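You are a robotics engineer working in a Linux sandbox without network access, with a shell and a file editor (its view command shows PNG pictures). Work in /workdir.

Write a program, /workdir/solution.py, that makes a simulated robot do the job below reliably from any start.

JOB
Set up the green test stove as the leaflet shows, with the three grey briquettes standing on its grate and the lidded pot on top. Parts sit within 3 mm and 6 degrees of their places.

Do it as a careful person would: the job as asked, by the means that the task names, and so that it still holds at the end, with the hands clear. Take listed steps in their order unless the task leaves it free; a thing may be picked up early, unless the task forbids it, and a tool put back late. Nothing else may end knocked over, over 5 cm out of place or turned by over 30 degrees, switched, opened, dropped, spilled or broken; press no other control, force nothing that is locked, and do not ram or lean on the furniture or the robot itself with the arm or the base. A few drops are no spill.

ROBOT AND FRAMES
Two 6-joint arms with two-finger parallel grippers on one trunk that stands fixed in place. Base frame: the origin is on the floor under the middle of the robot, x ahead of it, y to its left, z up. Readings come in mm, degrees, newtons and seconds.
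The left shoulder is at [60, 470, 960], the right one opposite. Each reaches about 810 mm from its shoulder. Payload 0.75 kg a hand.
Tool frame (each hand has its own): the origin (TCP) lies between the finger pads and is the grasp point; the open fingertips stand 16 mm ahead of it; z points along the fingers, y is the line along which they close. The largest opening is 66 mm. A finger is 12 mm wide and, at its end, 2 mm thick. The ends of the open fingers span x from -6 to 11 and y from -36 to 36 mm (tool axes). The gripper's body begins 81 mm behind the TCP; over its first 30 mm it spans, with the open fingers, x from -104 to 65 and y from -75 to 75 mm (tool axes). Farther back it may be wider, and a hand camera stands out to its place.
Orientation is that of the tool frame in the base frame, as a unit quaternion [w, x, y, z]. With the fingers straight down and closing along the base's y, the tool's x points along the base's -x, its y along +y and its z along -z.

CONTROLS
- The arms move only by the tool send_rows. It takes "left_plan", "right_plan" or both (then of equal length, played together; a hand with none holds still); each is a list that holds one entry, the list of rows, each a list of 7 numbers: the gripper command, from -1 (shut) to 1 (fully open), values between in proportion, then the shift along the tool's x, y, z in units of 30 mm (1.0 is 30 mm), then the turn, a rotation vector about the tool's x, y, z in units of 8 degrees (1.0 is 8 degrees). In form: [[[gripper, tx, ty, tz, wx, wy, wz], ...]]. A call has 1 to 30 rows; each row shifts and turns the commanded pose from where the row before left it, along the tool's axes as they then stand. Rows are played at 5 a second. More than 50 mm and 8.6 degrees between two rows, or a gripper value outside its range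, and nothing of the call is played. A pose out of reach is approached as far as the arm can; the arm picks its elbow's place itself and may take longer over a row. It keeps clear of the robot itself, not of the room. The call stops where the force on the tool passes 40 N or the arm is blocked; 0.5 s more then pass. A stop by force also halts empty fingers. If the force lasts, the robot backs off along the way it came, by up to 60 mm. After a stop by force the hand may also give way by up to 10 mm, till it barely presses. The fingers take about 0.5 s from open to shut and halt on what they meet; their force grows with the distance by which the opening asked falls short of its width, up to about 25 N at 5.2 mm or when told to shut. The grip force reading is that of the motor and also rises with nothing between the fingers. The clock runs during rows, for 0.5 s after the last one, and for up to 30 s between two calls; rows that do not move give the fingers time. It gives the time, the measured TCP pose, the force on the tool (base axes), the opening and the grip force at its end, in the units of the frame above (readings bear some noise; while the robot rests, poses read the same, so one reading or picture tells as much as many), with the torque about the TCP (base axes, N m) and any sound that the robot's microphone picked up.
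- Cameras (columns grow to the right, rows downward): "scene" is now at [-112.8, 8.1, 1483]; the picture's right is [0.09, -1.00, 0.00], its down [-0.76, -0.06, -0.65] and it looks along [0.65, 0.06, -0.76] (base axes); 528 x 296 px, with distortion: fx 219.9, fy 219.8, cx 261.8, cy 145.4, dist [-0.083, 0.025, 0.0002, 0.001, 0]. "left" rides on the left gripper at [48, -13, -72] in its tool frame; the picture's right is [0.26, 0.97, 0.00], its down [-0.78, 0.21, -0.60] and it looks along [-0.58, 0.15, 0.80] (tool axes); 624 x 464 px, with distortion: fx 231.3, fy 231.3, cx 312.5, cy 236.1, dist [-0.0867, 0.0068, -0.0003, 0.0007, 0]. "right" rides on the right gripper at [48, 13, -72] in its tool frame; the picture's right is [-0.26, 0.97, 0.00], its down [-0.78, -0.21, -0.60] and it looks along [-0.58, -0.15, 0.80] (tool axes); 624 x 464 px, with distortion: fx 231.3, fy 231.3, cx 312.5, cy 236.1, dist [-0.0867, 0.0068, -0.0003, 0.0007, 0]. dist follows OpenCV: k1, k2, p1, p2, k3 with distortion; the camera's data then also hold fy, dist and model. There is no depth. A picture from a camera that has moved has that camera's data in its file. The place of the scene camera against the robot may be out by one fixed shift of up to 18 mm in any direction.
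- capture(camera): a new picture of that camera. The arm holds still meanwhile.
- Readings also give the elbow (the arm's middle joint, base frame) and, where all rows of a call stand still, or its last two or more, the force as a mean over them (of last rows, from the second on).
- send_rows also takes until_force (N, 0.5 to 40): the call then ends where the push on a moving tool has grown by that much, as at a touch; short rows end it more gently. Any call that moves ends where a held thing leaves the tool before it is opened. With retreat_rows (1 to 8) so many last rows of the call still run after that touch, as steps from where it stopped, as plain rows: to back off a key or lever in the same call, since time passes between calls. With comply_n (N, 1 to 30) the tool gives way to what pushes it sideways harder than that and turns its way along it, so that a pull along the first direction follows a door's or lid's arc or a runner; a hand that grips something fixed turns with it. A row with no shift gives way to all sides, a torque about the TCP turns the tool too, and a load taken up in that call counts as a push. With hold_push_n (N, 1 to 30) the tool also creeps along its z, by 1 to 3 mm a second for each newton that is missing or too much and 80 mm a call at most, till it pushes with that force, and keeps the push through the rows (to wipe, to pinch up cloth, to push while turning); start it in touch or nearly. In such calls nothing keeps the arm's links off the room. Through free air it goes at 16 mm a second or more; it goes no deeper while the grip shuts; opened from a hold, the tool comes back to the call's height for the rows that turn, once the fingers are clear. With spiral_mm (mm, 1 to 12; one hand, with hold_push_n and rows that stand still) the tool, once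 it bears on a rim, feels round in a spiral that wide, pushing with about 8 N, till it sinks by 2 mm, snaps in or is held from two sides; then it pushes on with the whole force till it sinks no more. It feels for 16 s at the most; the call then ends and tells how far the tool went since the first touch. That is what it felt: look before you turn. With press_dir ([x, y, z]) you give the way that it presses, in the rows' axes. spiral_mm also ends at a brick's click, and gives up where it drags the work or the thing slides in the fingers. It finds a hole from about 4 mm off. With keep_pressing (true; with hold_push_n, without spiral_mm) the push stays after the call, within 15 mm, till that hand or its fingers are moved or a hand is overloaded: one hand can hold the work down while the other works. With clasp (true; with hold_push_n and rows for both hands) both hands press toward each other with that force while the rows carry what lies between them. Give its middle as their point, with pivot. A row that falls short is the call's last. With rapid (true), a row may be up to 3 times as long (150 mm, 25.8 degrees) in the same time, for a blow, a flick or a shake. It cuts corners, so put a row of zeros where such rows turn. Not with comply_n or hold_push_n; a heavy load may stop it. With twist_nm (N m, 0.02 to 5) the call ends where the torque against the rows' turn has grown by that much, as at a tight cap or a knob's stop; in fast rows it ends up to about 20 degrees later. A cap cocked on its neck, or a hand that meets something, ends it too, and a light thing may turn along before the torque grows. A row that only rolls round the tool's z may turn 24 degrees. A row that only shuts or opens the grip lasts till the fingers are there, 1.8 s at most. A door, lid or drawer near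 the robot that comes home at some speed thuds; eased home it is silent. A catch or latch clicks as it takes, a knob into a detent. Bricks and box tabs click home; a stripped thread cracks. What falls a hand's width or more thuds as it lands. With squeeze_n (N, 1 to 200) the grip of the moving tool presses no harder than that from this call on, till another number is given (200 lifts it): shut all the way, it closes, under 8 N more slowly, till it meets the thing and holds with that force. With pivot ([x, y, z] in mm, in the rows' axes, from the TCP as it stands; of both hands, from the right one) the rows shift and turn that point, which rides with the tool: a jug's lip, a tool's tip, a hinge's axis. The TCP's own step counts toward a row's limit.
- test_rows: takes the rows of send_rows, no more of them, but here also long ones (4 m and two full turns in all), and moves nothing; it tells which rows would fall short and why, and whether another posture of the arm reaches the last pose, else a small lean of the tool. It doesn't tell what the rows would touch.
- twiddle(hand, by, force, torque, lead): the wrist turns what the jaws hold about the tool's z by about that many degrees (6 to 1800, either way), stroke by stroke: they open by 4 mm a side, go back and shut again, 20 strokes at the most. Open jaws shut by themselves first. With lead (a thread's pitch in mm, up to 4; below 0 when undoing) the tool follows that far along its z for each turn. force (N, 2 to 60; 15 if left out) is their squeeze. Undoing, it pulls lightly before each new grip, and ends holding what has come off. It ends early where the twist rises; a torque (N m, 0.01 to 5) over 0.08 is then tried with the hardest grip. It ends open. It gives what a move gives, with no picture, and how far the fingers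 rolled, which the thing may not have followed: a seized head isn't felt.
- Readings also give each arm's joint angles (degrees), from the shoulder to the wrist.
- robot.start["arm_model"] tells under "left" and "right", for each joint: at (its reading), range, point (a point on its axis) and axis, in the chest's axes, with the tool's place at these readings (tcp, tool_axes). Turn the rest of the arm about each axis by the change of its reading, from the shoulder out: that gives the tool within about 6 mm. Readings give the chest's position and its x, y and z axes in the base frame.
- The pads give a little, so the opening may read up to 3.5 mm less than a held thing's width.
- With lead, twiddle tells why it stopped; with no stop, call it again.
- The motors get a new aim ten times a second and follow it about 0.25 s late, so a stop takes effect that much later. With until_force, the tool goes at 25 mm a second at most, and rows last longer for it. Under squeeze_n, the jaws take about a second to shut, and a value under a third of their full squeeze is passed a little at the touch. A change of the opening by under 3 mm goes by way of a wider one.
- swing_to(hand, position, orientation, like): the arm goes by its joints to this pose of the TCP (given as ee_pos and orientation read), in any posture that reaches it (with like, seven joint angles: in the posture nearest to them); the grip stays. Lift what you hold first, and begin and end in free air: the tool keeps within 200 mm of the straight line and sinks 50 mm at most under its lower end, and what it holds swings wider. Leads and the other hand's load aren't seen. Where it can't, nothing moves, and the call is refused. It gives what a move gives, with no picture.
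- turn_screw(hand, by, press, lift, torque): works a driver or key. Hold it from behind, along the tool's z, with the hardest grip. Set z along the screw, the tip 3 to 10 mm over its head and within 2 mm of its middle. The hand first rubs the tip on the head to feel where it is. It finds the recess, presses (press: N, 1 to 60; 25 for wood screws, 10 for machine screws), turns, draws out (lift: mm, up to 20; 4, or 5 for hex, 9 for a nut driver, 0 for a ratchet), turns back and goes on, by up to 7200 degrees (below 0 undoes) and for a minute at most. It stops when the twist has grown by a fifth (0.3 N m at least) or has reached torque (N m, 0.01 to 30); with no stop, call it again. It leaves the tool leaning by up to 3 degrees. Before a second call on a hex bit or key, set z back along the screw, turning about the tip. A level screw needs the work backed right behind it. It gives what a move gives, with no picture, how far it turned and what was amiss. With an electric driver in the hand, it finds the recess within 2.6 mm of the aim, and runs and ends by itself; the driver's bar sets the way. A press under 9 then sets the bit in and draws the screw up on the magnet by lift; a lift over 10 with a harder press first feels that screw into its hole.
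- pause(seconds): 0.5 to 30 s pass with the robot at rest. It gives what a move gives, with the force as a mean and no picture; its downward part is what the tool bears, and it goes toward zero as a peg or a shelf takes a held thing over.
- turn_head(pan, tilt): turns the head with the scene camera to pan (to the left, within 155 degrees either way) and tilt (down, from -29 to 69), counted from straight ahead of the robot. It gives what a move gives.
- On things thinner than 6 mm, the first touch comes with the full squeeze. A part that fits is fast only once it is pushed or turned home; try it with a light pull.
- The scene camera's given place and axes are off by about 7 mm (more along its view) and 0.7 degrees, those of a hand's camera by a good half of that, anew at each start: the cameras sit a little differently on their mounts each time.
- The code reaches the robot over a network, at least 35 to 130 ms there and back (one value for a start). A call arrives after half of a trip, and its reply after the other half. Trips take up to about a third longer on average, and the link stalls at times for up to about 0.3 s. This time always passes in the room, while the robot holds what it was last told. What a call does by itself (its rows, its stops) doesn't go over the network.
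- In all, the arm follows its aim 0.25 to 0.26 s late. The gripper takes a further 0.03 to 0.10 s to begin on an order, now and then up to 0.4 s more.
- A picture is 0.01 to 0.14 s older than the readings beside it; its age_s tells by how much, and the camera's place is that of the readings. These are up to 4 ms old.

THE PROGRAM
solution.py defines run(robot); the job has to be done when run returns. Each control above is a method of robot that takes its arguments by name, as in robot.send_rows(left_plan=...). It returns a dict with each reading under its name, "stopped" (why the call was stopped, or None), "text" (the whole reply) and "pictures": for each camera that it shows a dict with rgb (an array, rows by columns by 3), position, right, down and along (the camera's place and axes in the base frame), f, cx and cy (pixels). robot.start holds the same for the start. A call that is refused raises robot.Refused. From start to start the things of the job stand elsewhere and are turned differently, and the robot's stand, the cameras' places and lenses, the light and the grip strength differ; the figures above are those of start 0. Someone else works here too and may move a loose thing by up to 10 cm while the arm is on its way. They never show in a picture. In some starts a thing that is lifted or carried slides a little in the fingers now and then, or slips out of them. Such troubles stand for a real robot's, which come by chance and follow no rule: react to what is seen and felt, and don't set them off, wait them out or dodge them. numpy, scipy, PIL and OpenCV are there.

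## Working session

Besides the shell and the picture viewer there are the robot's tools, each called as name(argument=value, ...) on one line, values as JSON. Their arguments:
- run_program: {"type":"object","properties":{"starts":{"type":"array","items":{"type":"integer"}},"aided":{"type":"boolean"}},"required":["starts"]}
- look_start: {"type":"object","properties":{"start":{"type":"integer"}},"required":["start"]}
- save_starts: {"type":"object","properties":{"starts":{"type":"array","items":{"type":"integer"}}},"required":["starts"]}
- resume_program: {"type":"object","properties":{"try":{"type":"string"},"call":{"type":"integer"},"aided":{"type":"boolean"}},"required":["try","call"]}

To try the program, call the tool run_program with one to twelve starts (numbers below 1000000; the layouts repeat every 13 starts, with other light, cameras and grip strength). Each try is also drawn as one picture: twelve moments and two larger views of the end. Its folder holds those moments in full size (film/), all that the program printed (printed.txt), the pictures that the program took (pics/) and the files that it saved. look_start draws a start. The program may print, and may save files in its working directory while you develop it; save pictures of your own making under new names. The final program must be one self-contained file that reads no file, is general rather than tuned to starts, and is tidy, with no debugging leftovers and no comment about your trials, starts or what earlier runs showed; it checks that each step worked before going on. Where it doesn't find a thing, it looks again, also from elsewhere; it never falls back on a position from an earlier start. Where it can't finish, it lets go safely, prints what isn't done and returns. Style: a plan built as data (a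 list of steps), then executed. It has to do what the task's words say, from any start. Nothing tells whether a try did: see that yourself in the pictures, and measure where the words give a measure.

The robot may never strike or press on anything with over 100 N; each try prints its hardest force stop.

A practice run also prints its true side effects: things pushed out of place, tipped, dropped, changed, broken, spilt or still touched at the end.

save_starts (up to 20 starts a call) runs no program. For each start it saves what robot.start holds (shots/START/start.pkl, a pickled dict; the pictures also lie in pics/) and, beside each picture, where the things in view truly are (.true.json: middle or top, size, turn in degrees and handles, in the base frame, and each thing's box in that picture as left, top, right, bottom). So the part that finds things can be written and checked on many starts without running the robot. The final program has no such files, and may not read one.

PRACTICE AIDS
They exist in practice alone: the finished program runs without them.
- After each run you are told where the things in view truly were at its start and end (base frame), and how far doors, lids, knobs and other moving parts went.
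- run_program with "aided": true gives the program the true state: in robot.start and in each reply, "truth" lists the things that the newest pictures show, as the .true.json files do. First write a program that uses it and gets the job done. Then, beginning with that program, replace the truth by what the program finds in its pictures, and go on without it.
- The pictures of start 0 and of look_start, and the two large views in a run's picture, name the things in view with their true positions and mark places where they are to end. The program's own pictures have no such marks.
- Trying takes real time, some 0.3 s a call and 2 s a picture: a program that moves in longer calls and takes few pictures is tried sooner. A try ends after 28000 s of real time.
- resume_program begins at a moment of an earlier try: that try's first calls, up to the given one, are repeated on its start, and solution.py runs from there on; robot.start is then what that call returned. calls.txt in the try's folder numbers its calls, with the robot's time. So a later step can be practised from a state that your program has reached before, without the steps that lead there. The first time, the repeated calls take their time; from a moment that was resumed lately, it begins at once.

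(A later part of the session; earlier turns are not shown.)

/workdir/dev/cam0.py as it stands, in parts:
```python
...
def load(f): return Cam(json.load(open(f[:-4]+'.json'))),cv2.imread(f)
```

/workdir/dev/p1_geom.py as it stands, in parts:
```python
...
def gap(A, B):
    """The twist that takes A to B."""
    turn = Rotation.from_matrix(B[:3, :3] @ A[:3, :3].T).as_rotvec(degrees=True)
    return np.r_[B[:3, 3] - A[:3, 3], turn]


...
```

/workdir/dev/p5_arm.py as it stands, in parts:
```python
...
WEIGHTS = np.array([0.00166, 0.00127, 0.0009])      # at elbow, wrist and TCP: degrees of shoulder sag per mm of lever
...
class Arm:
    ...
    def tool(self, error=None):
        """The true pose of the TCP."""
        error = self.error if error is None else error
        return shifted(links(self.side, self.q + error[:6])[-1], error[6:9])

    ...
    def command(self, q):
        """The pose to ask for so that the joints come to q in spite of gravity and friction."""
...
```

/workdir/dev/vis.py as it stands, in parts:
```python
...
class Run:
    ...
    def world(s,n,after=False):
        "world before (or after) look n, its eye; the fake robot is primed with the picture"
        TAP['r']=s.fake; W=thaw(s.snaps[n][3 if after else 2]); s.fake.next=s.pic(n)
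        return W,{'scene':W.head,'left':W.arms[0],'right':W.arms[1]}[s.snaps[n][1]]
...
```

resume_program(try="016_start11", call=12, aided=true)

```text
start 11: the program ran to its end; ended at 770 s after 460 calls; force stops 0; side effects: none; picture: runs/020_start11/film.png
truly, at the start (base frame, mm): silver ash pan middle [303.0, -267.0, 764.0], turned 4.0 degrees; black grate middle [391.0, 222.0, 774.0], turned -90.0 degrees; grey test briquette middle [458.0, -261.0, 783.0], turned 104.0 degrees; grey test briquette middle [470.0, -340.0, 783.0], turned -136.0 degrees; grey test briquette middle [387.0, -332.0, 783.0], turned 173.0 degrees; clay fire ring middle [423.0, -149.0, 787.0], turned -90.0 degrees; black pot rest middle [287.0, 217.0, 770.0], turned 18.0 degrees; black pot rest middle [258.0, 142.0, 770.0], turned -92.0 degrees; black pot rest middle [246.0, 76.0, 770.0], turned -82.0 degrees; silver test pot middle [660.0, 148.0, 780.0], turned -6.0 degrees; silver pot lid middle [595.0, -146.0, 768.0], turned -99.0 degrees; green stove body middle [400.0, 50.0, 785.0], turned -45.0 degrees; pink serving spoon middle [597.0, -12.0, 757.0], turned 166.0 degrees
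truly, at the end (base frame, mm): silver ash pan middle [382.0, 33.0, 770.0], turned -45.0 degrees; grey test briquette middle [393.0, 76.0, 839.0], turned 89.0 degrees; grey test briquette middle [428.0, 42.0, 839.0], turned 135.0 degrees; grey test briquette middle [381.0, 32.0, 839.0], turned -137.0 degrees; clay fire ring middle [400.0, 49.0, 849.0], turned -45.0 degrees; black pot rest middle [287.0, 217.0, 770.0], turned 18.0 degrees; black pot rest middle [341.0, 65.0, 885.0], turned -15.0 degrees; black pot rest middle [245.0, 71.0, 770.0], turned -92.0 degrees; silver test pot middle [660.0, 148.0, 780.0], turned -6.0 degrees; silver pot lid middle [595.0, -146.0, 768.0], turned -99.0 degrees; green stove body middle [400.0, 50.0, 785.0], turned -45.0 degrees; pink serving spoon middle [597.0, -12.0, 757.0], turned 166.0 degrees
lay the grate in its recess: the grate does not go in
stand the first briquette on the grate: the briquette does not sit right
set the first pot rest in its notch: the left arm was stopped: stopped in row 1 (left hand): the held thing left the tool; the commanded pose is now the measured one
set the second pot rest in its notch: the jaws shut to 0 mm on the rest
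set the second pot rest in its notch: the jaws shut to 0 mm on the rest
set the second pot rest in its notch: the jaws shut to 0 mm on the rest
set the second pot rest in its notch: the jaws shut to 0 mm on the rest
set the second pot rest in its notch: the jaws shut to 0 mm on the rest
set the second pot rest in its notch: the jaws shut to 0 mm on the rest
set the second pot rest in its notch: the jaws shut to 0 mm on the rest
set the second pot rest in its notch: the jaws shut to 0 mm on the rest
set the second pot rest in its notch: the jaws shut to 0 mm on the rest
CRASH  step.words)
<run_path>.Trouble: could not set the second pot rest in its notch
```

```bash
cd /workdir && cat runs/020_start11/diag.txt | cut -c1-170
```

```text
  12    0 STEP slide the ash pan into the door
  12    0 PICK pan [ 307.3 -258.6  749.9] right pitch 20 w 13 cost 4.3 to goal
  14   53   sure ring 30
  14   53   look right st87 ri86 li100 po86 re93 re92
  17   62   jaws 30 -> 30.0
  18   62   look right st84 ri94 pa67 li87 br65 br85 br59 re84
  20   64   look right st81 ri86 pa74 br84 br66 re80
  21   67   moved 6 miss [-2.2 -1.7 -1.2 -0.3  0.5 -0.1]
  24   70   jaws 0 -> 13.3
  26   72   look right st82 PA78 li77 br82 br58 | slid [-0.7  0.4 -0.4 -0.1 -0.6 -0.7] tilt 0.3 true 0
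  29   81   look right ri94 PA45 br60 re79 | slid [ 0.5  1.9  1.6 -1.9  1.2 -1.7] tilt 2.4 true 5 off [   5.1 -132.1   79.2]
  31   84   look right st85 ri92 PA76 br60 | slid [ 2.1 -0.1  4.   1.8  4.5 -2.8] tilt 5.3 true 4 off [   9.2 -132.1   32.5]
  33   86   look right st89 ri84 PA83 br75 | slid [ 1.9 -0.   4.2  1.1  4.4 -1.9] tilt 0.8 true 3 off [   5.6 -127.6    2.5]
  36   91     aim [   6.2 -117.3    3.3] at [   5.9 -117.8    3.6]
  37   92     aim [   6.2 -110.8    3.3] at [   7.2 -109.7    4.7]
  38   94     aim [  13.2 -110.3    3.3] at [  10.9 -110.8    3.2]
  39   96     aim [  11.5 -103.5    3.3] at [   9.9 -104.6    3.4]
  40   97     aim [  7.  -96.8   3. ] at [  4.4 -97.8   2.9]
  41  100     aim [  1.2 -80.    2.5] at [  1.2 -79.3   3.3]
  42  102     aim [  0. -45.   2.] at [ -0.1 -44.6   2.5]
  43  106     aim [ 0. -4.  1.] at [ 0.2 -3.4  2.4]
  44  108     aim [ 0.   4.5 -1. ] at [ 0.1 -0.2 -0.4]
  45  108   look right st87 ri87 PA38! po55 re74 re91 re86 | slid [ 1.9  0.1  4.3  1.1  4.2 -1.6] tilt 0.8 true 1 off [0.  0.2 0.4]
  45  108   insert True [0.  0.2 0.4]
  47  111   jaws 24 -> 24.4
  49  113   sure pot 175
  49  113   look right st82 ri86 pa78 li85 po88 gr100 re74 re90 re86
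  49  113 PUT pan [0.7 1.  1. ] true [1. 1. 0.] tilt 0
  49  113 STEP lay the grate in its recess
  49  113 PICK grate [392.5 232.5 750.1] left pitch 10 w 12 cost 0.9 to goal
  55  132   jaws 34 -> 34.0
  56  132   look left st89 le89 ri93 pa60 li89 po79 gr79 re93
  58  135   look left st86 le94 pa62 li95 po74 gr79 re91
  63  142   jaws 0 -> 12.6
  64  144   moved 5 miss [-1.7  0.8 -4.7  0.4  0.6 -0.1]
  65  144   look left st80 le95 pa47 po80 GR88 re99 re88 | slid [ 1.1 -0.2 -0.5  0.3 -0.6  0.8] tilt 1.2 true 1
  66  147   moved 5 miss [-1.1  1.3 -4.4  0.3  0.6 -0.1]
  68  151   look left st87 ri92 li86 po62 GR86 re88 re89 re91 | slid [ 1.1 -0.  -0.5  0.7 -0.2  1.2] tilt 0.7 true 1 off [ 2.5  0.8 58.8]
  69  154   moved 5 miss [-0.4  0.6 -3.2  0.1  0.2  0.1]
  70  154   look left st85 ri92 li88 po78 GR72 re81 re91 | slid [ 1.6  0.1 -2.5  0.7 -5.   1.3] tilt 4.8 true 1 off [-0.2 -1.  25.3]
  74  160     aim [-0. -0. 14.] at [ 0.1 -0.6 16.8]
  75  162     aim [-0. -0.  6.] at [ 0.1  0.8 13.7]
  75  162   insert False [ 0.1  0.8 13.7]
  76  164     aim [ 0.1  0.2 27.2] at [-0.5  0.3 23.5]
  77  164   look left st86 ri95 li90 po73 GR90 re71 re92 | slid [-1.8 -0.1 -1.5  1.5 -7.2  0.8] tilt 2.3 true 2 off [ 1.  -4.  21.8]
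  79  167   moved 1 miss [ 0.7 -0.9  3.  -0.1 -0.1 -0.1]
  82  171     aim [-0. -0. 14.] at [-0.6 -0.5 14.7]
  83  173     aim [-0. -0.  6.] at [-0.5  2.5  7.8]
  84  174     aim [-0. -0.  1.] at [0.3 2.4 7.6]
  84  174   insert False [0.3 2.4 7.6]
  85  177     aim [ 0.2  0.3 26.6] at [-1.3  0.3 23.5]
  86  177   look left st88 ri97 li88 po43! GR78 re81 re70 re94 | slid [ -5.3  -0.1  -2.4   1.  -10.9   0.1] tilt 3.7 true 7 off [ 0.2 -3.9 23.2]
  91  184     aim [ 1.2  0.7 14. ] at [ 1.3  1.3 14.7]
  92  186     aim [1.2 0.7 6. ] at [ 1.7  0.1 10.8]
  92  186   insert False [ 1.7  0.1 10.8]
  93  188     aim [ 1.5 -0.2 25.5] at [ 0.8 -1.1 23.1]
  94  188   look left st91 ri93 li90 po56 GR70 re71 re72 re94 | slid [ -3.3   0.3  -1.9   1.1 -10.9  -0.4] tilt 0.2 true 1 off [ 1.3 -0.2 23.1]
  95  190   moved 2 miss [-0.4  0.9 -6.9  0.7  0.3 -0.1]
  96  191   moved 2 miss [-0.6  0.8 -4.2  0.5  0.2 -0. ]
  99  196     aim [-1.2  0.7 14. ] at [-0.5  1.  17.7]
  99  196   insert False [-0.5  1.  17.7]
 100  198     aim [-0.6  0.3 25.2] at [-0.4  0.9 23.7]
 101  198   look left st90 ri97 li90 po55 GR71 re73 re72 re91 | slid [ -3.2   0.2  -1.7   1.3 -11.1  -1.7] tilt 0.3 true 1 off [ 0.2  0.1 23.4]
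 106  204     aim [-0.  -1.4 14. ] at [ 1.3 -1.3 15.9]
 107  206     aim [-0.  -1.4  6. ] at [ 1.3 -0.2 11. ]
 107  206   insert False [ 1.3 -0.2 11. ]
 108  208     aim [ 0.1 -1.3 25.8] at [ 1.4 -1.7 29.9]
 108  208 TROUBLE the grate does not go in
 109  210     aim [ 4.4 -3.6 59.3] at [ 4.4 -2.3 58.7]
 111  212   look left st79 ri90 li91 po73 GR63 re81 re81 re90 | slid [ -5.1  -0.   -2.5   1.9 -13.2  -2.5] tilt 2.2 true 4 off [ 1.  -2.1 61.4]
 113  214   look left st92 ri83 li89 po59 GR51 re82 re76 re98 | slid [ -4.2   0.8  -6.9   0.2 -13.7  -3.1] tilt 2.0 true 2 off [ 1.3 -1.5 32.5]
 115  217   moved 1 miss [ 0.  -0.3  3.1 -0.1  0.   0.2]
 118  222     aim [-0. -0. 14.] at [ 0.1 -0.8 15. ]
 119  224     aim [-0. -0.  6.] at [-0.2 -0.1  6.9]
 120  225     aim [-0. -0.  1.] at [0.4 0.1 5.3]
 120  225   insert False [0.4 0.1 5.3]
 121  228     aim [-0.3  0.6 26.2] at [-0.2  1.1 23.3]
 122  228   look left st89 li94 po57 GR81 re80 re73 re98 | slid [ -4.5   0.3  -2.5   2.  -13.2  -3.5] tilt 2.0 true 1 off [-0.7  1.5 19. ]
 123  229   moved 2 miss [-0.6  0.9 -4.7  0.5  0.2 -0.1]
 125  232   moved 1 miss [-0.7  0.6 -3.1  0.3  0.2 -0.1]
 127  235     aim [-0. -0. 14.] at [ 0.9 -0.3 15.1]
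 128  237     aim [-0.  0.  6.] at [0.2 0.3 8.9]
 129  238     aim [-0. -0.  1.] at [1.6 0.8 3.1]
 130  240     aim [-0.   0.  -3.5] at [1.8 0.7 1.8]
 131  240   look left st91 li86 po67 GR87 re80 re69 re79 | slid [ -3.9  -0.1  -2.4   3.  -13.4  -4.2] tilt 0.4 true 1 off [1.3 0.1 1.8]
 131  240   insert True [1.3 0.1 1.8]
 133  242   jaws 23 -> 23.3
 134  244   moved 5 miss [ 0.8 -1.3  8.5 -0.7 -0.5 -0. ]
 135  244   look left st92 ri90 li96 po74 gr77 re90 re85
 135  244 PUT grate [1.  1.3 0.4] true [ 1.4 -0.5  0. ] tilt 0
 135  244 STEP stand the first briquette on the grate
 135  244 PICK briquette [ 470.9 -331.   750. ] right pitch 30 w 35 cost 1.9 to goal
 141  262   jaws 54 -> 54.4
 142  262   look right st89 ri93 li80 gr91 br84 br79 br88
 144  264   look right st83 ri94 li80 gr90 br84 br84 br90
 147  270   jaws 0 -> 33.7
 149  272   look right st83 ri87 li76 gr89 br97 br84 BR92 | slid [ 1.3  0.8 -0.2 -0.3 -0.7 -0.1] tilt 0.6 true 0
 153  283   look right st93 ri86 li93 po78 gr94 BR94 | slid [ 1.7  1.1 -0.1 -0.8 -0.6  0.1] tilt 0.4 true 1 off [ 1.9  1.7 86.8]
 155  285   look right st88 le100 ri91 li90 po83 gr76 BR78 | slid [ 1.8  1.7 -0.2 -1.2 -2.   0.2] tilt 1.5 true 2 off [ 1.6  0.8 50.8]
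 157  288   look right st90 le91 ri89 li87 po96 gr69 BR80 | slid [ 3.   1.7  2.9 -1.3 -2.8  0.4] tilt 0.7 true 1 off [ 0.9  0.5 10.5]
 160  292     aim [-0. -0.  1.] at [0.7 0.  1.5]
 161  294     aim [-0.   0.  -3.5] at [0.7 1.9 2.2]
 162  294   look right st91 le94 ri92 li89 po84 gr63 BR85 | slid [ 2.9  1.6  3.4 -1.3 -2.6  0.3] tilt 0.3 true 1 off [1.5 2.  1.8]
 162  294   insert True [1.5 2.  1.8]
 164  297   jaws 45 -> 44.8
 166  299   look right st90 ri90 li92 po89 gr70 br80
 166  299 TROUBLE the briquette does not sit right
 166  299 PICK briquette [431.7  53.2 807.8] left pitch 10 w 35 cost 0.6 to goal
 169  314   moved 27 miss [ 0.3  0.   5.7 -0.1 -0.5 -0. ]
 171  316   jaws 54 -> 54.4
 172  316   look left st95 ri87 po90 gr65 br68 br50 br65
 174  319   look left st93 le97 ri81 po88 gr66 br80
 177  324   jaws 0 -> 34.0
 178  326   moved 5 miss [ 0.7 -0.8  3.6 -0.5 -0.4  0. ]
 179  326   look left st88 le100 ri80 gr75 br84 BR83 | slid [-0.   0.   1.1 -0.1  0.1  0.1] tilt 0.8 true 1
 182  330   look left st92 ri86 li98 gr81 br80 br55 BR95 | slid [-0.4  0.1  1.5 -0.1  0.1  0.2] tilt 0.1 true 0 off [ 1.1  0.9 86.9]
 184  332   look left st91 ri83 po67 gr71 br67 BR92 | slid [-0.5  0.2  1.6 -0.2  0.1  0.2] tilt 0.1 true 0 off [-0.1 -0.4 51.9]
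 186  335   look left st90 le100 ri82 po78 gr63 BR87 | slid [-0.5  0.3  1.8 -0.2  0.2  0.3] tilt 0.2 true 0 off [ 0.3 -0.3 14.2]
 187  337     aim [-0. -0.  1.] at [ 0.5 -0.4  1.1]
 188  339     aim [-0.  -0.  -3.5] at [ 1.3 -0.6 -1.1]
 189  339   look left st84 ri78 po72 gr66 BR87 | slid [-0.   0.3  1.7 -0.2  0.5  0.4] tilt 0.2 true 0 off [ 0.7 -0.9 -0.9]
 189  339   insert True [ 0.7 -0.9 -0.9]
 191  341   jaws 45 -> 44.8
 192  343   moved 5 miss [-0.3 -0.5  3.2 -0.3 -0.2  0.2]
 193  343   look left st91 ri84 po87 gr63 br75 br81
 193  343 PUT briquette [ 1.4 -0.3  0.2] true [ 1.2 -0.5  0. ] tilt 0
 193  343 STEP stand the second briquette on the grate
 193  343 PICK briquette [ 389.2 -323.8  750. ] right pitch 10 w 35 cost 1.2 to goal
 197  357   jaws 54 -> 53.6
 198  357   look right ri79 br91 br90
 200  360   look right ri73 br92 br85
 203  364   jaws 0 -> 34.0
 205  366   look right ri77 br95 BR77 | slid [ 0.4 -0.9 -0.3  0.1 -0.2 -0. ] tilt 0.2 true 0
 208  375   look right st82 ri83 pa89 li94 po89 gr71 BR71 br80 re92 re83 | slid [ 0.7 -1.  -0.2  0.4  0.3 -0.1] tilt 0.7 true 1 off [-1.5  1.5 86.2]
 210  378   look right st85 ri81 pa63 li89 po75 gr68 BR79 br47 re89 re79 | slid [-0.1 -0.6  0.7  0.3  0.2 -0.1] tilt 0.3 true 1 off [-1.6  0.2 49.1]
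 212  380   look right st84 ri80 pa79 li86 po87 gr56 BR75 br100 re85 re73 | slid [ 0.4 -0.8  0.3  0.3  0.4 -0.2] tilt 0.6 true 0 off [ 0.6  0.6 13.8]
 216  386   moved 1 miss [-0.2 -1.5 -3.2 -0.4  0.1  0. ]
 217  387     aim [0. 0. 1.] at [-0.2 -0.1  3.1]
 218  389     aim [ 0.   0.  -3.5] at [-0.  -0.4  0.8]
 219  389   look right st87 ri81 pa61 li84 po82 gr42! BR74 br95 re84 re80 | slid [ 0.2 -0.5  0.5  0.   0.3 -0.1] tilt 0.3 true 1 off [-0.4 -0.4  0.6]
 219  389   insert True [-0.4 -0.4  0.6]
 221  392   jaws 45 -> 44.8
 222  394   moved 5 miss [ 0.   0.8  4.8  0.7 -0.3  0.1]
 223  394   look right st89 ri86 pa74 li90 po81 gr80 br72 br77 re89 re73
 223  394 PUT briquette [1.4 1.  1.1] true [ 2.  -0.5  0. ] tilt 0
 223  394 STEP stand the third briquette on the grate
 223  394 PICK briquette [ 458.9 -251.8  749.9] right pitch 0 w 35 cost 6.5 to [280. -60. 750.]
 226  403   jaws 54 -> 54.0
 227  403   look right st89 ri92 pa70 li100 gr76 br89 br70 br78 re84
 229  405   look right st87 ri83 pa40! li94 gr86 br86 br80 br76 re79
 232  410   jaws 0 -> 33.7
 234  413   look right st91 ri94 li87 gr72 BR95 br86 br59 | slid [ 0.4  0.  -1.   0.4 -2.6 -0.2] tilt 2.7 true 0
 237  419   look right st94 ri80 li98 gr68 BR88 re79 re94 | slid [ 0.3  0.  -1.6  0.3 -3.  -0.2] tilt 0.5 true 2 off [ 1.5  1.4 87.8]
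 239  422   look right st95 ri92 gr72 BR96 re85 re98 re94 | slid [ 0.2  0.1 -1.7  0.4 -3.2 -0.2] tilt 0.5 true 3 off [ 0.8 -0.9 46.3]
 241  424   look right st90 ri94 BR96 re93 re99 re96 | slid [ 0.3  0.1 -1.6  0.5 -3.2 -0.2] tilt 0.2 true 3 off [ 0.2  0.7 16.1]
 245  430     aim [ 0. -0.  1.] at [0.4 0.5 2.9]
 246  431     aim [ 0.  -0.  -3.5] at [0.9 2.3 2.5]
 247  431   look right st95 ri84 BR96 re92 re96 re100 | slid [ 0.3  0.1 -1.6  0.4 -3.1 -0.1] tilt 0.5 true 3 off [1.4 2.6 2.6]
 247  431   insert True [1.4 2.6 2.6]
 249  434   jaws 45 -> 44.8
 251  436   look right st93 ri83 pa93 li100 gr81 br94 re90 re93 re100
 251  436 PUT briquette [2.6 3.4 1.7] 
 251  436 PICK briquette [281.4 -57.8 753.4] left pitch 10 w 35 cost 1.1 to goal
 257  456   jaws 54 -> 53.6
 258  456   look left st80 ri96 pa68 li93 gr67 br84 br54 br55
 260  458   look left st80 ri96 pa67 gr64 br85 br49
 264  464   jaws 0 -> 34.8
 266  466   look left st75 ri90 pa78 BR93 br48 | slid [ 0.2 -0.6  1.9  0.5 -1.7 -0. ] tilt 0.4 true 0
 269  472   look left st90 ri95 li97 po77 gr76 BR75 br70 re82 | slid [ 0.7 -0.3  2.2  0.3 -1.1  0. ] tilt 0.9 true 1 off [ 0.2 -0.9 83.1]
 271  475   look left st83 ri99 li93 po74 gr60 BR67 br82 re87 | slid [ 1.1 -0.3  2.2  0.1 -0.5  0.1] tilt 0.8 true 0 off [-0.3  0.8 50. ]
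 273  477   look left st85 ri99 li99 po81 gr59 BR57 br60 br80 re82 | slid [ 0.6 -0.6  2.4  0.3 -0.7  0.1] tilt 0.2 true 1 off [-1.4  1.  14.2]
 278  484     aim [-0.  0.  1.] at [ 0.3 -0.2  1.4]
 279  486     aim [-0.   0.  -3.5] at [-0.8 -0.8 -0.7]
 280  486   look left st87 ri93 li98 po77 gr60 BR74 br81 br89 re82 | slid [ 1.2 -0.6  2.   0.4 -0.4  0.1] tilt 0.0 true 0 off [-0.5 -0.5  0. ]
 280  486   insert True [-0.5 -0.5  0. ]
 282  489   jaws 46 -> 45.9
 284  491   look left st84 ri91 li93 po70 gr58 br58 br67 br68 re96
 284  491 PUT briquette [0.3 0.5 0.3] true [ 1.1 -0.5  0. ] tilt 0
 284  491 STEP set the fire ring on the keys
 284  491 PICK ring [ 424.7 -140.8  750.5] right pitch 10 w 10 cost 2.0 to goal
 289  508   jaws 25 -> 24.8
 290  508   look right st68 ri89 pa88 li98 po82 re93 re87 re83
 292  510   look right st78 ri88 pa94 li100 po82 re71 re86 re83
 296  516   jaws 0 -> 8.5
 297  518   moved 5 miss [-2.1 -1.7 -7.9 -0.6  1.  -0.5]
 298  518   look right st92 RI86 pa93 po85 re84 re87 re95 | slid [-1.1  1.4  1.1 -1.2 -0.1 -1. ] tilt 1.5 true 2
 299  521   moved 6 miss [ 0.  -1.3 -7.9 -0.7  0.5  0.1]
 300  527   moved 22 miss [-0.5 -0.9 -3.3 -0.6  0.4 -0.1]
 301  527   look right st85 RI73 pa76 li84 br76 br88 re82 re88 | slid [-1.2  1.5  1.5 -1.4 -0.1 -1.3] tilt 0.8 true 1 off [-0.3 -1.1 76. ]
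 302  529   moved 4 miss [ -0.2  -1.4 -10.8  -1.1   0.6  -0.1]
 303  529   look right st78 RI67 pa71 br70 br66 re86 re85 | slid [-1.   1.6  1.6 -1.5 -0.  -1.3] tilt 1.2 true 1 off [ 0.9 -1.8 33.5]
 304  531   moved 3 miss [-0.4 -1.4 -8.3 -0.6  0.3  0.1]
 305  533   moved 2 miss [-0.6 -0.  -3.2 -0.4  0.4 -0.2]
 306  533   look right st71 RI77 pa62 po93 br26! br97 br55 re77 re84 | slid [-0.8  2.8  4.8 -2.5  0.  -1.5] tilt 1.4 true 1 off [-1.6 -0.9  8.2]
 307  535   moved 2 miss [-0.4 -1.7 -6.  -0.6  0.1 -0.2]
 309  538   moved 1 miss [-0.4 -1.  -5.4 -0.4  0.1 -0. ]
 311  541     aim [-0. -0.  7.] at [-0.5 -0.2  6.8]
 312  543     aim [-0. -0.  1.] at [-0.5 -0.6  2.6]
 313  544     aim [-0. -0. -4.] at [ 0.1 -0.4  0.6]
 314  544   look right st73 RI79 pa67 po93 br90 br57 re79 re85 | slid [-0.9  2.3  5.3 -2.4 -0.1 -1.2] tilt 0.2 true 0 off [-0.   0.8  0.3]
 314  544   insert True [-0.   0.8  0.3]
 316  547   jaws 20 -> 20.0
 317  549   moved 5 miss [ 1.7  1.2  9.6  1.1 -0.9  0. ]
 318  549   look right st63 ri82 po85 gr18! br28! br63 br38! re87 re86
 318  549 PUT ring [0.5 0.5 0.2] true [ 0.  -0.5  0. ] tilt 0
 318  549 STEP set the first pot rest in its notch
 318  549 PICK rest [247.5  85.1 749.8] left pitch 10 w 16 cost 1.9 to goal
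 324  569   jaws 34 -> 33.7
 325  569   look left st77 ri92 re89 re83
 327  571   look left st77 re82 re81
 330  576   jaws 0 -> 15.2
 332  578   look left st84 re70 RE51 | slid [ 3.5 -1.   1.  -0.3  1.3  6.9] tilt 2.1 true 0
 333  579 STOPPED stopped in row 1 (left hand): the held thing left the tool; the commanded pose is now the measured one
 333  579 TROUBLE the left arm was stopped: stopped in row 1 (left hand): the held thing left the tool; the commanded pose is now the measured one
 336  582   jaws 22 -> 21.8
 337  584 PICK rest [259.9 152.4 749.5] left pitch 0 w 16 cost 1.4 to goal
 340  588   jaws 34 -> 34.0
 341  588   look left st76 pa100 po50 re89 re78 re64
 343  591   look left st96 po56 re68 re93 re32!
 346  596   jaws 0 -> 15.2
 348  598   look left st76 re74 RE83 re32! | slid [ 0.1  1.1 -0.6 -1.6 -0.6 -1.8] tilt 1.4 true 0
 351  605   look left st69 ri90 pa92 br35! re93 RE77 re11! | slid [-0.1  0.6  0.1  1.  -0.1 -0.5] tilt 2.5 true 2 off [-1.4  1.  60.2]
 353  608   look left st70 ri80 pa96 po87 br62 re93 RE71 | slid [ 0.   0.5  0.1  0.2  0.2 -0. ] tilt 10.8 true 11 off [-0.2 -4.2 28. ]
 354  610     aim [-0.  -4.5 15.2] at [ 0.3 -4.2 13.2]
 355  612     aim [-0.  -4.5  8.7] at [ 0.2 -4.7  8.6]
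 356  613     aim [-0.   2.   7.2] at [-1.2 -1.7  7.3]
 357  616     aim [-0.   0.9  1.5] at [ 0.5  0.4 -0.9]
 358  618     aim [-0.   0.  -3.5] at [-0.4  0.5 -2.1]
 359  618   look left st77 le76 ri79 pa88 br60 br44! re89 RE73 | slid [-0.   0.5 -0.1  1.2 -0.1 -0. ] tilt 1.2 true 0 off [-0.6  0.6 -1.9]
 359  618   insert True [-0.6  0.6 -1.9]
 361  621   jaws 26 -> 25.9
 363  623   look left st72 ri86 pa88 po88 gr43! br49 br27! br30! re93 re66 re10!
 363  623 PUT rest [ 0.4 -2.6  0.8] true [ 0.8 -0.3  0. ] tilt 0
 363  623 STEP set the second pot rest in its notch
 363  623 PICK rest [245.8  89.1 772.1] left pitch 20 w 16 cost 2.5 to goal
 366  631   jaws 34 -> 34.0
 367  631   look left st65 ri83 pa100 br61 br33! re68 re52
 369  634   look left st75 ri57 re47
 372  638   jaws 0 -> 0.0
 372  638 TROUBLE the jaws shut to 0 mm on the rest
 374  641   jaws 22 -> 21.8
 375  642 PICK rest [245.8  89.2 772.1] left pitch 20 w 16 cost 2.5 to goal
 378  647   jaws 34 -> 34.0
 379  647   look left st60 ri83 pa94 br67 br35! re70 re61
 381  650   look left st79 ri73 re53
 385  656   jaws 0 -> 0.0
 385  656 TROUBLE the jaws shut to 0 mm on the rest
 387  658   jaws 22 -> 21.8
 388  660 PICK rest [246.   87.6 772.1] left pitch 20 w 16 cost 2.6 to goal
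 391  663   jaws 34 -> 34.0
 392  663   look left st62 ri86 pa100 br70 br41! re69 re62
 394  666   look left st67 ri65 re48
 398  672   jaws 0 -> 0.0
 398  672 TROUBLE the jaws shut to 0 mm on the rest
 400  674   jaws 22 -> 21.8
 401  676 PICK rest [245.9  87.1 772.1] left pitch 20 w 16 cost 2.7 to goal
 404  680   jaws 34 -> 34.0
 405  680   look left st62 ri79 pa100 br70 br33! re74 re61
 407  683   look left st73 ri60 re48
 410  688   jaws 0 -> 0.0
 410  688 TROUBLE the jaws shut to 0 mm on the rest
 412  690   jaws 22 -> 21.8
 413  692 PICK rest [245.9  87.2 772.1] left pitch 20 w 16 cost 2.6 to goal
 416  696   jaws 34 -> 34.0
 417  696   look left st64 ri84 pa100 br70 br34! re68 re62
 419  699   look left st74 ri63 re48
 422  704   jaws 0 -> 0.0
 422  704 TROUBLE the jaws shut to 0 mm on the rest
 424  706   jaws 22 -> 21.8
 425  708   moved 4 miss [-0.8  1.3 -2.6  0.2 -0.1 -0.1]
 425  708 PICK rest [245.9  87.1 772.1] left pitch 20 w 16 cost 2.6 to goal
 428  712   jaws 34 -> 34.0
 429  712   look left st62 ri77 pa100 br70 br38! re73 re62
 431  715   look left st72 ri53 re49
 434  720   jaws 0 -> 0.0
 434  720 TROUBLE the jaws shut to 0 mm on the rest
 436  722   jaws 22 -> 21.8
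 437  724 PICK rest [246.   87.3 772.1] left pitch 20 w 16 cost 2.6 to goal
 440  728   jaws 34 -> 34.0
 441  728   look left st68 ri88 pa100 br73 br30! re74 re61
 443  731   look left st71 ri72 re48
 448  738   jaws 0 -> 0.0
 448  738 TROUBLE the jaws shut to 0 mm on the rest
 450  740   jaws 22 -> 21.8
 451  742 PICK rest [245.9  87.4 772.1] left pitch 20 w 16 cost 2.6 to goal
 454  746   jaws 34 -> 34.0
 455  746   look left st66 ri80 pa100 br67 br36! re72 re61
 457  749   look left st70 ri57 re49
 460  754   jaws 0 -> 0.0
 460  754 TROUBLE the jaws shut to 0 mm on the rest
 462  756   jaws 22 -> 21.8
 463  758 PICK rest [245.8  87.1 772.1] left pitch 20 w 16 cost 2.6 to goal
 466  762   jaws 34 -> 34.0
 467  762   look left st69 ri89 pa100 br65 br44! re76 re60
 469  765   look left st75 ri58 re49
 472  770   jaws 0 -> 0.0
 472  770 TROUBLE the jaws shut to 0 mm on the rest
 472  770 TROUBLE could not set the second pot rest in its notch
Traceback (most recent call last):
  File "solution.py", line 1615, in run
    _run(r)
    ~~~~^^^
  File "solution.py", line 1522, in run
    job.carry_out(step)
    ~~~~~~~~~~~~~^^^^^^
  File "solution.py", line 1561, in g
    r = f(self, *a, **k)
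  File "solution.py", line 1515, in carry_out
    raise Trouble("could not " + step.words)
<run_path>.Trouble: could not set the second pot rest in its notch

 472  770 END 1267 s real, 45 s cpu
```

View /workdir/runs/020_start11/film.png

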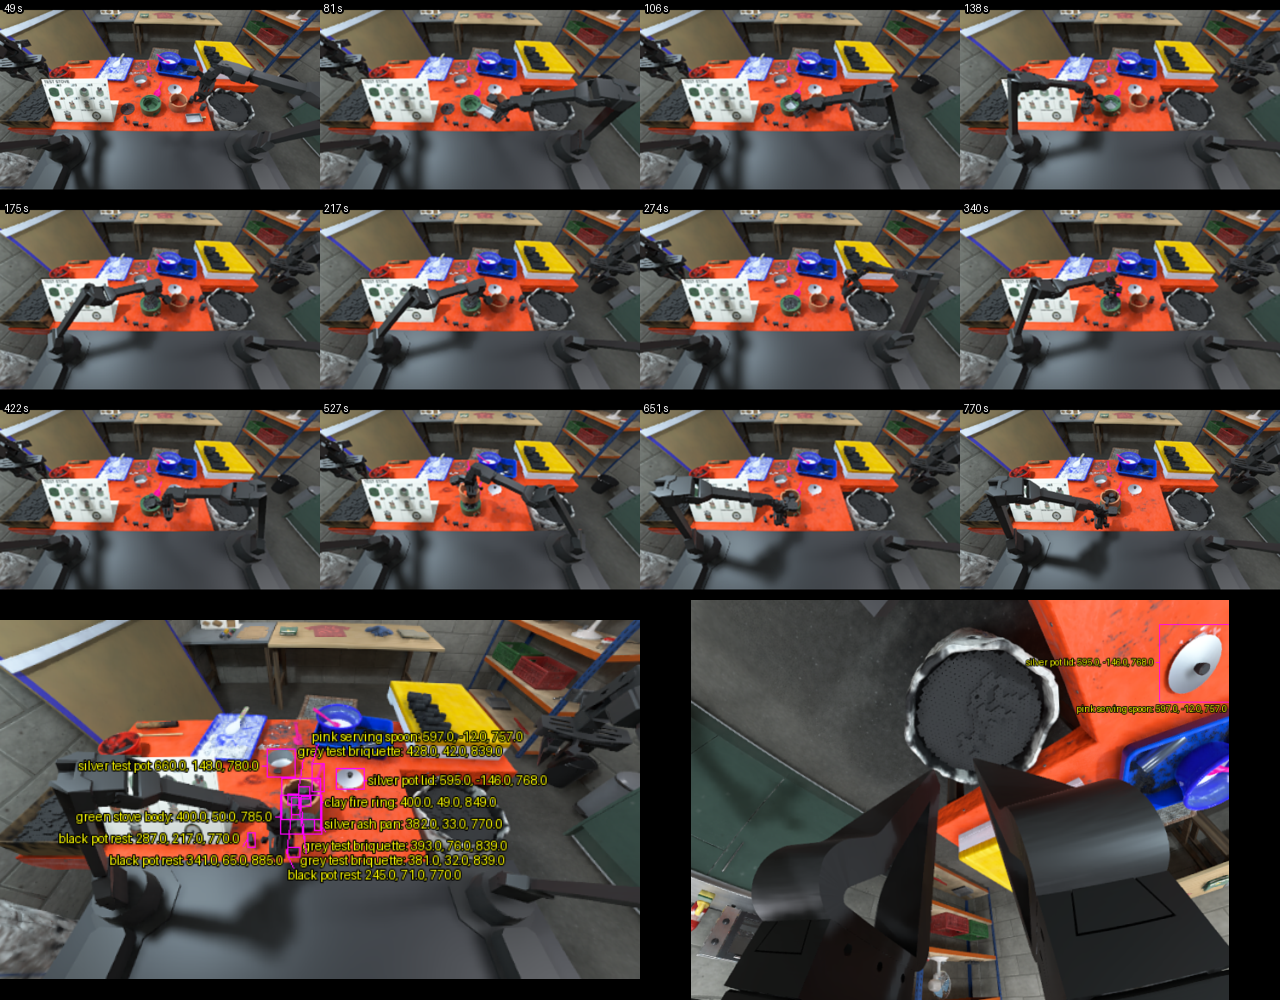

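```bash
cd /workdir && cat dev/show.py dev/vis.py && OMP_NUM_THREADS=1 python3 dev/show.py 020_ 420 3 65:held 68:held 70:held 327:rest 332:held 353:held && echo ok
```

```text
# show.py run size cols n[:kind,kind][r] ...   overlays of the belief after a look (r: raw crop, no dots)
exec(open('dev/vis.py').read())
R=Run(sys.argv[1]); size=int(sys.argv[2]); ims=[]
for a in sys.argv[4:]:
    raw=a.endswith('!'); n,_,k=a.rstrip('!').partition(':'); W,v=R.view(int(n)); B=[b for b in W.things if not k or b.kind in k.split(',') or 'held' in k and b.held]
    ims.append(label(overlay(v,B,W.things,size=size,whole=not k,flip=R.snaps[int(n)][1]!='scene',dots=not raw),a))
sheet(ims,int(sys.argv[3]))
import sys,os,json,pickle,glob,time
D='/workdir/dev'
for f in sorted(glob.glob(D+'/p[1-9]_*.py')): exec(compile(open(f).read(),f,'exec'))
JOINT_SIGN = {'left': np.array([-1, 1, 1, -1, 1, -1]), 'right': np.ones(6)}
np.set_printoptions(precision=2,suppress=True,linewidth=170)
def picture(f):
    d=json.load(open(f[:-4]+'.json')); d['rgb']=cv2.imread(f)[:,:,::-1].copy(); return d
def overlay(v,bodies,others=(),pad=12,size=400,flip=True,whole=False,dots=True):
    pts=[]
    for e in v.edges(bodies,others):
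        if not len(e.points): continue
        m=v.measure(e,3); err=v.residuals(e,*m[:2])[0]
        pts+=[(uv,(0,255,0) if abs(r)<1 and w>0 else (0,255,255) if w>0 else (255,0,255)) for uv,r,w in zip(v.pixels(v.rays(apply(e.body.T,e.points))),err,m[2])]
    uv=np.array([p for p,_ in pts]) if pts and not whole else np.array([[0,0],v.rgb.shape[1::-1]])
    c=(uv.min(0)+uv.max(0))/2; s=size/((uv.max(0)-uv.min(0)).max()+2*pad)
    k=-s if flip else s
    M=np.array([[k,0,size/2-k*c[0]],[0,k,size/2-k*c[1]]])
    im=(255*(v.rgb[:,:,::-1]/255)**0.7); im[v.free<1]=im[v.free<1]*0.7+(50,20,0)
    im=cv2.warpAffine(im.astype(np.uint8),M,(size,size),flags=cv2.INTER_CUBIC)
    for p,col in pts*dots: cv2.circle(im,tuple(int(x) for x in np.round((M@np.r_[p,1])*16)),16,col,-1,cv2.LINE_AA,4)
    return im
def sheet(ims,cols,out='pics/m.png'):
    ims=list(ims)
    while len(ims)%cols: ims.append(np.zeros_like(ims[0]))
    cv2.imwrite(out,np.vstack([np.hstack(ims[i:i+cols]) for i in range(0,len(ims),cols)]))
def label(im,t): cv2.putText(im,t,(3,14),0,0.45,(0,255,255),1,cv2.LINE_AA); return im

def qR(q): return Rotation.from_quat([q[1],q[2],q[3],q[0]]).as_matrix()
def jq(r,h): return np.array(r[h+'_joint angles'])[[0,1,3,4,5,6]]*JOINT_SIGN[h]
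def rT(r,h): return pose(r[h+'_ee_pos'],qR(r[h+'_orientation']))
KIND={'silver ash pan':'pan','black grate':'grate','grey test briquette':'briquette','clay fire ring':'ring','black pot rest':'rest','silver test pot':'pot','silver pot lid':'lid','green stove body':'stove'}
KIND['stove leaflet']='leaflet'
def true_bodies(tr):
    tr={(t['name'],round(t['centre'][0]/20),round(t['centre'][1]/20)):t for t in tr}.values()
    return [Body(KIND[t['name']],flat(*t['centre'][:2],t['foot_top_z'][0],t['yaw']+(90 if 'leaf' in t['name'] else 0))) for t in tr if t['name'] in KIND]
class Fake:
    def __init__(s,start): s.start=start; s.next=None
    def capture(s,camera): return {'pictures':{camera:s.next}}
def survey_logs():
    for f in sorted(glob.glob('runs/01[13]_*/log.pkl')):
        LOG,st,sc,E=pickle.load(open(f,'rb')); yield f[5:-8],LOG,st,sc

_t=open(D+'/tail.py').read(); TAP={'r':None}
exec(_t[_t.index('class Unpick'):_t.index('def freeze')]); exec(_t[_t.index('def thaw'):_t.index('def wrapm')])
class Run:
    def __init__(s,name):
        s.dir=glob.glob('/workdir/runs/%s*'%name)[0]; sn,s.saves=pickle.load(open(s.dir+'/log.pkl','rb')); s.snaps={x[0]:x for x in sn}; s.fake=Fake(None)
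    def pic(s,n):
        fs=sorted(glob.glob(s.dir+'/pics/*.png'),key=lambda f:int(os.path.basename(f).split('_')[0])); f=fs[sorted(s.snaps).index(n)-len(s.snaps)]
        assert s.snaps[n][1] in f; return picture(f)
    def world(s,n,after=False):
        "world before (or after) look n, its eye; the fake robot is primed with the picture"
        TAP['r']=s.fake; W=thaw(s.snaps[n][3 if after else 2]); s.fake.next=s.pic(n)
        return W,{'scene':W.head,'left':W.arms[0],'right':W.arms[1]}[s.snaps[n][1]]
    def view(s,n):
        W,e=s.world(n,True); 
        if e is not W.head: e.checks=0
        return W,W.picture(e)
    def job(s,n): TAP['r']=s.fake; return thaw(s.saves[n])
ok
```

View /workdir/pics/m.png

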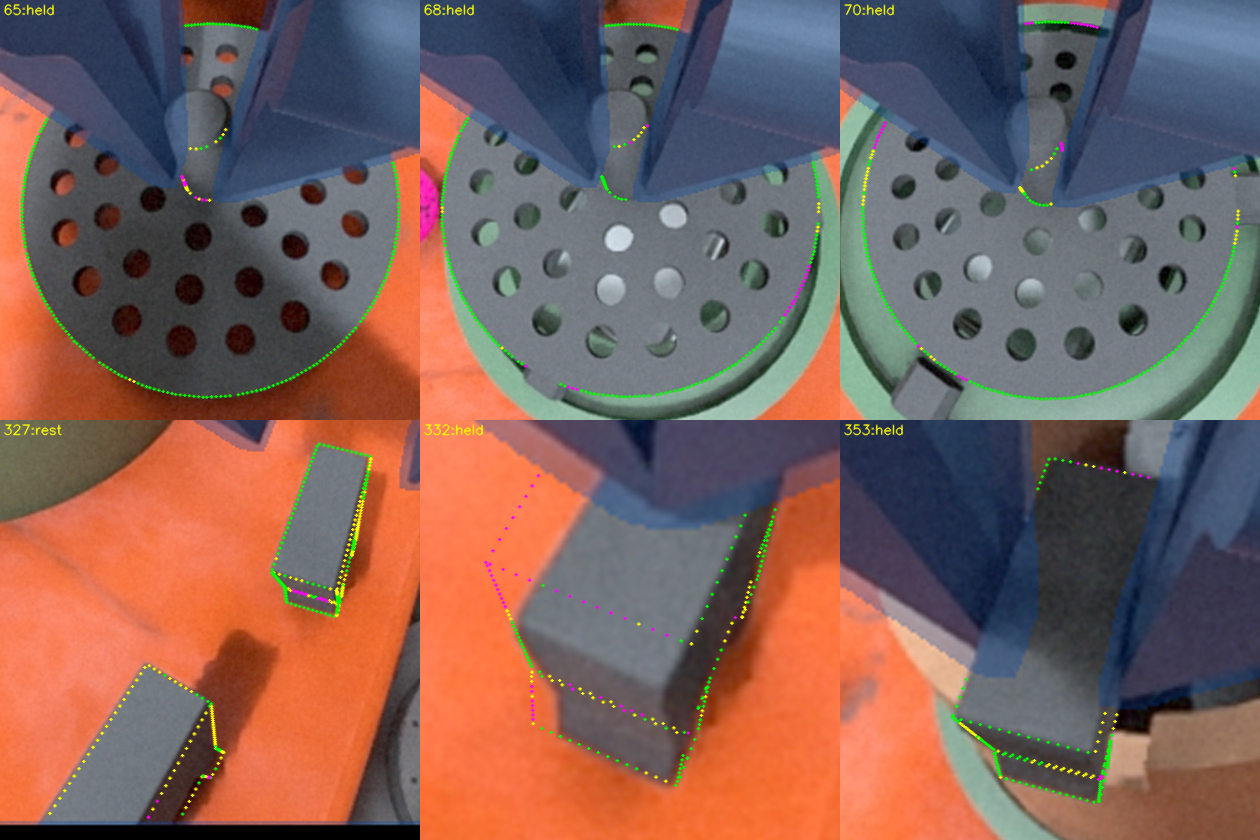

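```bash
cd /workdir && ls runs/020_start11 && sed -n 326,336p runs/020_start11/calls.txt | cut -c1-260; cat > /tmp/a.py <<'E'
exec(open('dev/vis.py').read())
R=Run('020_')
for n in (327,332,343,348):
    W,e=R.world(n,True); print(n,e.opening,e.q, [ (t['name'][-6:],t['centre'],t['yaw'],t['tilt']) for t in R.snaps[n][4] if 'rest' in t['name']], e.tool()[:3,3])
print(R.snaps[332][4][0])
E
OMP_NUM_THREADS=1 python3 /tmp/a.py; ls -la --time-style=full-iso runs/01[13]_*/diag.txt runs/013*/log.pkl 2>/dev/null | cut -c30-
```

```text
calls.txt
diag.txt
film
film.png
log.pkl
pics
printed.txt
solution.py
326 571.2 s send_rows
327 571.2 s capture
328 573.9 s send_rows
329 574.7 s send_rows
330 576.0 s send_rows
331 578.2 s send_rows
332 578.3 s capture
333 579.1 s send_rows
334 579.9 s swing_to
335 580.7 s send_rows
336 582.0 s send_rows
327 33.7 [-63.49  23.13 105.79  -4.47  41.83  20.43] [('t rest', [287.0, 217.0, 770.0], 18.0, 0), ('t rest', [258.0, 142.0, 770.0], -92.0, 0), ('t rest', [246.0, 76.0, 770.0], -82.0, 0)] [247.32  81.49 832.6 ]
332 0.0 [-63.38  25.17 106.24  -5.06  39.67  20.99] [('t rest', [287.0, 217.0, 770.0], 18.0, 0), ('t rest', [258.0, 142.0, 770.0], -92.0, 0), ('t rest', [245.0, 71.0, 770.0], -92.0, 0)] [247.    81.91 816.23]
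343 34.0 [-59.03  19.99 110.9    0.51  49.45  30.3 ] [('t rest', [287.0, 217.0, 770.0], 18.0, 0), ('t rest', [258.0, 142.0, 770.0], -92.0, 0), ('t rest', [245.0, 71.0, 770.0], -92.0, 0)] [259.63 149.72 830.76]
348 15.2 [-58.97  22.06 111.34   0.49  47.14  30.87] [('t rest', [287.0, 217.0, 770.0], 18.0, 0), ('t rest', [258.0, 144.0, 793.0], -92.0, 0), ('t rest', [245.0, 71.0, 770.0], -92.0, 0)] [259.85 149.86 815.21]
{'name': 'silver ash pan', 'centre': [382.0, 33.0, 770.0], 'size': [68.0, 140.0, 29.0], 'yaw': -45.0, 'tilt': 0, 'foot_top_z': [756.0, 785.0]}
213 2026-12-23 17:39:04.972210546 +0000 runs/013_start13/log.pkl
220 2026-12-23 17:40:29.068214093 +0000 runs/013_start14/log.pkl
221 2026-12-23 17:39:52.216212538 +0000 runs/013_start15/log.pkl
219 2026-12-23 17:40:25.301496510 +0000 runs/013_start18/log.pkl
215 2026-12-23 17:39:45.180212242 +0000 runs/013_start20/log.pkl
223 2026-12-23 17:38:51.220209966 +0000 runs/013_start21/log.pkl
070 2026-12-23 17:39:03.376210478 +0000 runs/013_start22/log.pkl
218 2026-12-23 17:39:49.132212408 +0000 runs/013_start23/log.pkl
065 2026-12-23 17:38:48.668209858 +0000 runs/013_start25/log.pkl
```

```bash
cd /workdir && cat > /tmp/a.py <<'E'
exec(open('dev/vis.py').read())
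R=Run('020_')
# sensitivity of the tool pose to an added weight at the load
for n,miss in ((65,[-1.7,0.8,-4.7,0.4,0.6,-0.1]),(298,[-2.1,-1.7,-7.9,-0.6,1.,-0.5]),(318,[-1.7,-1.2,-9.6,-1.1,.9,0]),(135,[-.8,1.3,-8.5,.7,.5,0]),(223,[0,-.8,-4.8,-.7,.3,-.1])):
    W,e=R.world(n,True); a=e.command(e.q); WEIGHTS[2]+=1e-4; b=e.command(e.q); WEIGHTS[2]-=1e-4
    print(n,gap(b,a),miss,e.trim)
for n in sorted(R.snaps):
    W,e=R.world(n,True)
    if e.load: print(n,e.load.kind,e.trim,end=' | ')
E
OMP_NUM_THREADS=1 python3 /tmp/a.py | cut -c1-3000
```

```text
65 [-0.15  0.1  -0.36  0.03  0.04  0.  ] [-1.7, 0.8, -4.7, 0.4, 0.6, -0.1] [ 0.07 -0.15  0.05 -0.09  0.01  0.03]
298 [-0.15 -0.18 -0.51 -0.06  0.05  0.  ] [-2.1, -1.7, -7.9, -0.6, 1.0, -0.5] [ 0.17 -0.48  0.38 -0.27 -0.09  0.04]
318 [-0.02 -0.06 -0.77 -0.08  0.04  0.  ] [-1.7, -1.2, -9.6, -1.1, 0.9, 0] [ 0.21 -1.12  0.34 -0.18 -0.14 -0.03]
135 [-0.1   0.02 -0.63  0.05  0.05 -0.  ] [-0.8, 1.3, -8.5, 0.7, 0.5, 0] [ 0.   -0.42 -0.07  0.08 -0.04 -0.  ]
223 [-0.06 -0.09 -0.78 -0.08  0.05 -0.  ] [0, -0.8, -4.8, -0.7, 0.3, -0.1] [ 0.09 -0.62  0.51 -0.11 -0.06  0.08]
26 pan [ 0.09 -0.18  0.04 -0.08  0.03  0.13] | 29 pan [ 0.1  -0.21  0.06 -0.14  0.02  0.18] | 31 pan [ 0.11 -0.2   0.07 -0.24 -0.05  0.23] | 33 pan [ 0.12 -0.22  0.09 -0.36 -0.06  0.35] | 45 pan [ 0.13 -0.27  0.1  -0.56 -0.04  0.58] | 65 grate [ 0.07 -0.15  0.05 -0.09  0.01  0.03] | 68 grate [ 0.03 -0.32  0.06 -0.05 -0.02 -0.05] | 70 grate [ 0.02 -0.36  0.01 -0.03  0.02 -0.04] | 77 grate [-0.01 -0.36 -0.03  0.    0.01 -0.06] | 86 grate [-0.04 -0.33 -0.08  0.04  0.02 -0.13] | 94 grate [ 0.   -0.34 -0.09  0.07  0.04 -0.07] | 101 grate [ 0.03 -0.59 -0.06  0.06  0.07 -0.08] | 111 grate [-0.   -0.53 -0.07  0.11  0.01 -0.07] | 113 grate [-0.01 -0.44 -0.14  0.12  0.05 -0.02] | 122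 grate [-0.04 -0.32 -0.13  0.13 -0.03  0.02] | 131 grate [-0.   -0.54 -0.17  0.1   0.02  0.02] | 149 briquette [ 0.04 -0.24  0.15 -0.15 -0.04  0.14] | 153 briquette [ 0.05 -0.39  0.33 -0.09 -0.15  0.12] | 155 briquette [ 0.08 -0.43  0.44 -0.09 -0.19  0.17] | 157 briquette [ 0.1  -0.43  0.44 -0.15 -0.17  0.16] | 162 briquette [ 0.11 -0.43  0.44 -0.15 -0.13  0.15] | 179 briquette [-0.01 -0.23 -0.02 -0.    0.08 -0.  ] | 182 briquette [-0.02 -0.12 -0.05  0.02  0.06 -0.05] | 184 briquette [-0.01 -0.08 -0.07  0.02  0.07 -0.05] | 186 briquette [-0.02 -0.06 -0.09  0.01  0.11 -0.06] | 189 briquette [-0.02 -0.06 -0.09  0.01  0.11 -0.06] | 205 briquette [-0.01 -0.45  0.39 -0.03 -0.03 -0.02] | 208 briquette [ 0.06 -0.57  0.49 -0.13 -0.15  0.07] | 210 briquette [ 0.06 -0.55  0.45 -0.11 -0.1   0.07] | 212 briquette [ 0.06 -0.57  0.5  -0.14 -0.17  0.06] | 219 briquette [ 0.08 -0.74  0.61 -0.09 -0.18  0.06] | 234 briquette [ 0.1  -0.53  0.39 -0.13  0.07  0.08] | 237 briquette [ 0.15 -0.51  0.43 -0.13  0.03  0.13] | 239 briquette [ 0.15 -0.44  0.38 -0.07  0.02  0.04] | 241 briquette [ 0.15 -0.42  0.35 -0.07  0.04  0.05] | 247 briquette [ 0.17 -0.34  0.34 -0.04 -0.03  0.12] | 266 briquette [-0.06 -0.05 -0.08  0.07  0.16 -0.05] | 269 briquette [-0.06 -0.06 -0.11  0.05  0.16 -0.09] | 271 briquette [-0.05 -0.08 -0.1   0.09  0.14 -0.11] | 273 briquette [-0.03 -0.07 -0.1   0.05  0.16 -0.07] | 280 briquette [-0.01 -0.02 -0.1   0.05  0.15 -0.04] | 298 ring [ 0.17 -0.48  0.38 -0.27 -0.09  0.04] | 301 ring [ 0.19 -0.69  0.42 -0.26 -0.17  0.05] | 303 ring [ 0.2  -0.81  0.43 -0.26 -0.21  0.04] | 306 ring [ 0.2  -1.02  0.41 -0.29 -0.21  0.03] | 314 ring [ 0.2  -1.24  0.32 -0.22 -0.22 -0.04] | 332 rest [ 0.03 -0.03 -0.04 -0.04  0.11  0.05] | 348 rest [-0.01 -0.05 -0.06 -0.09  0.07  0.05] | 351 rest [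 0.01 -0.14  0.01 -0.07  0.05  0.01] | 353 rest [ 0.01 -0.12 -0.03 -0.08  0.07  0.06] | 359 rest [ 0.01 -0.12 -0.03 -0.08  0.07  0.06] | 
```

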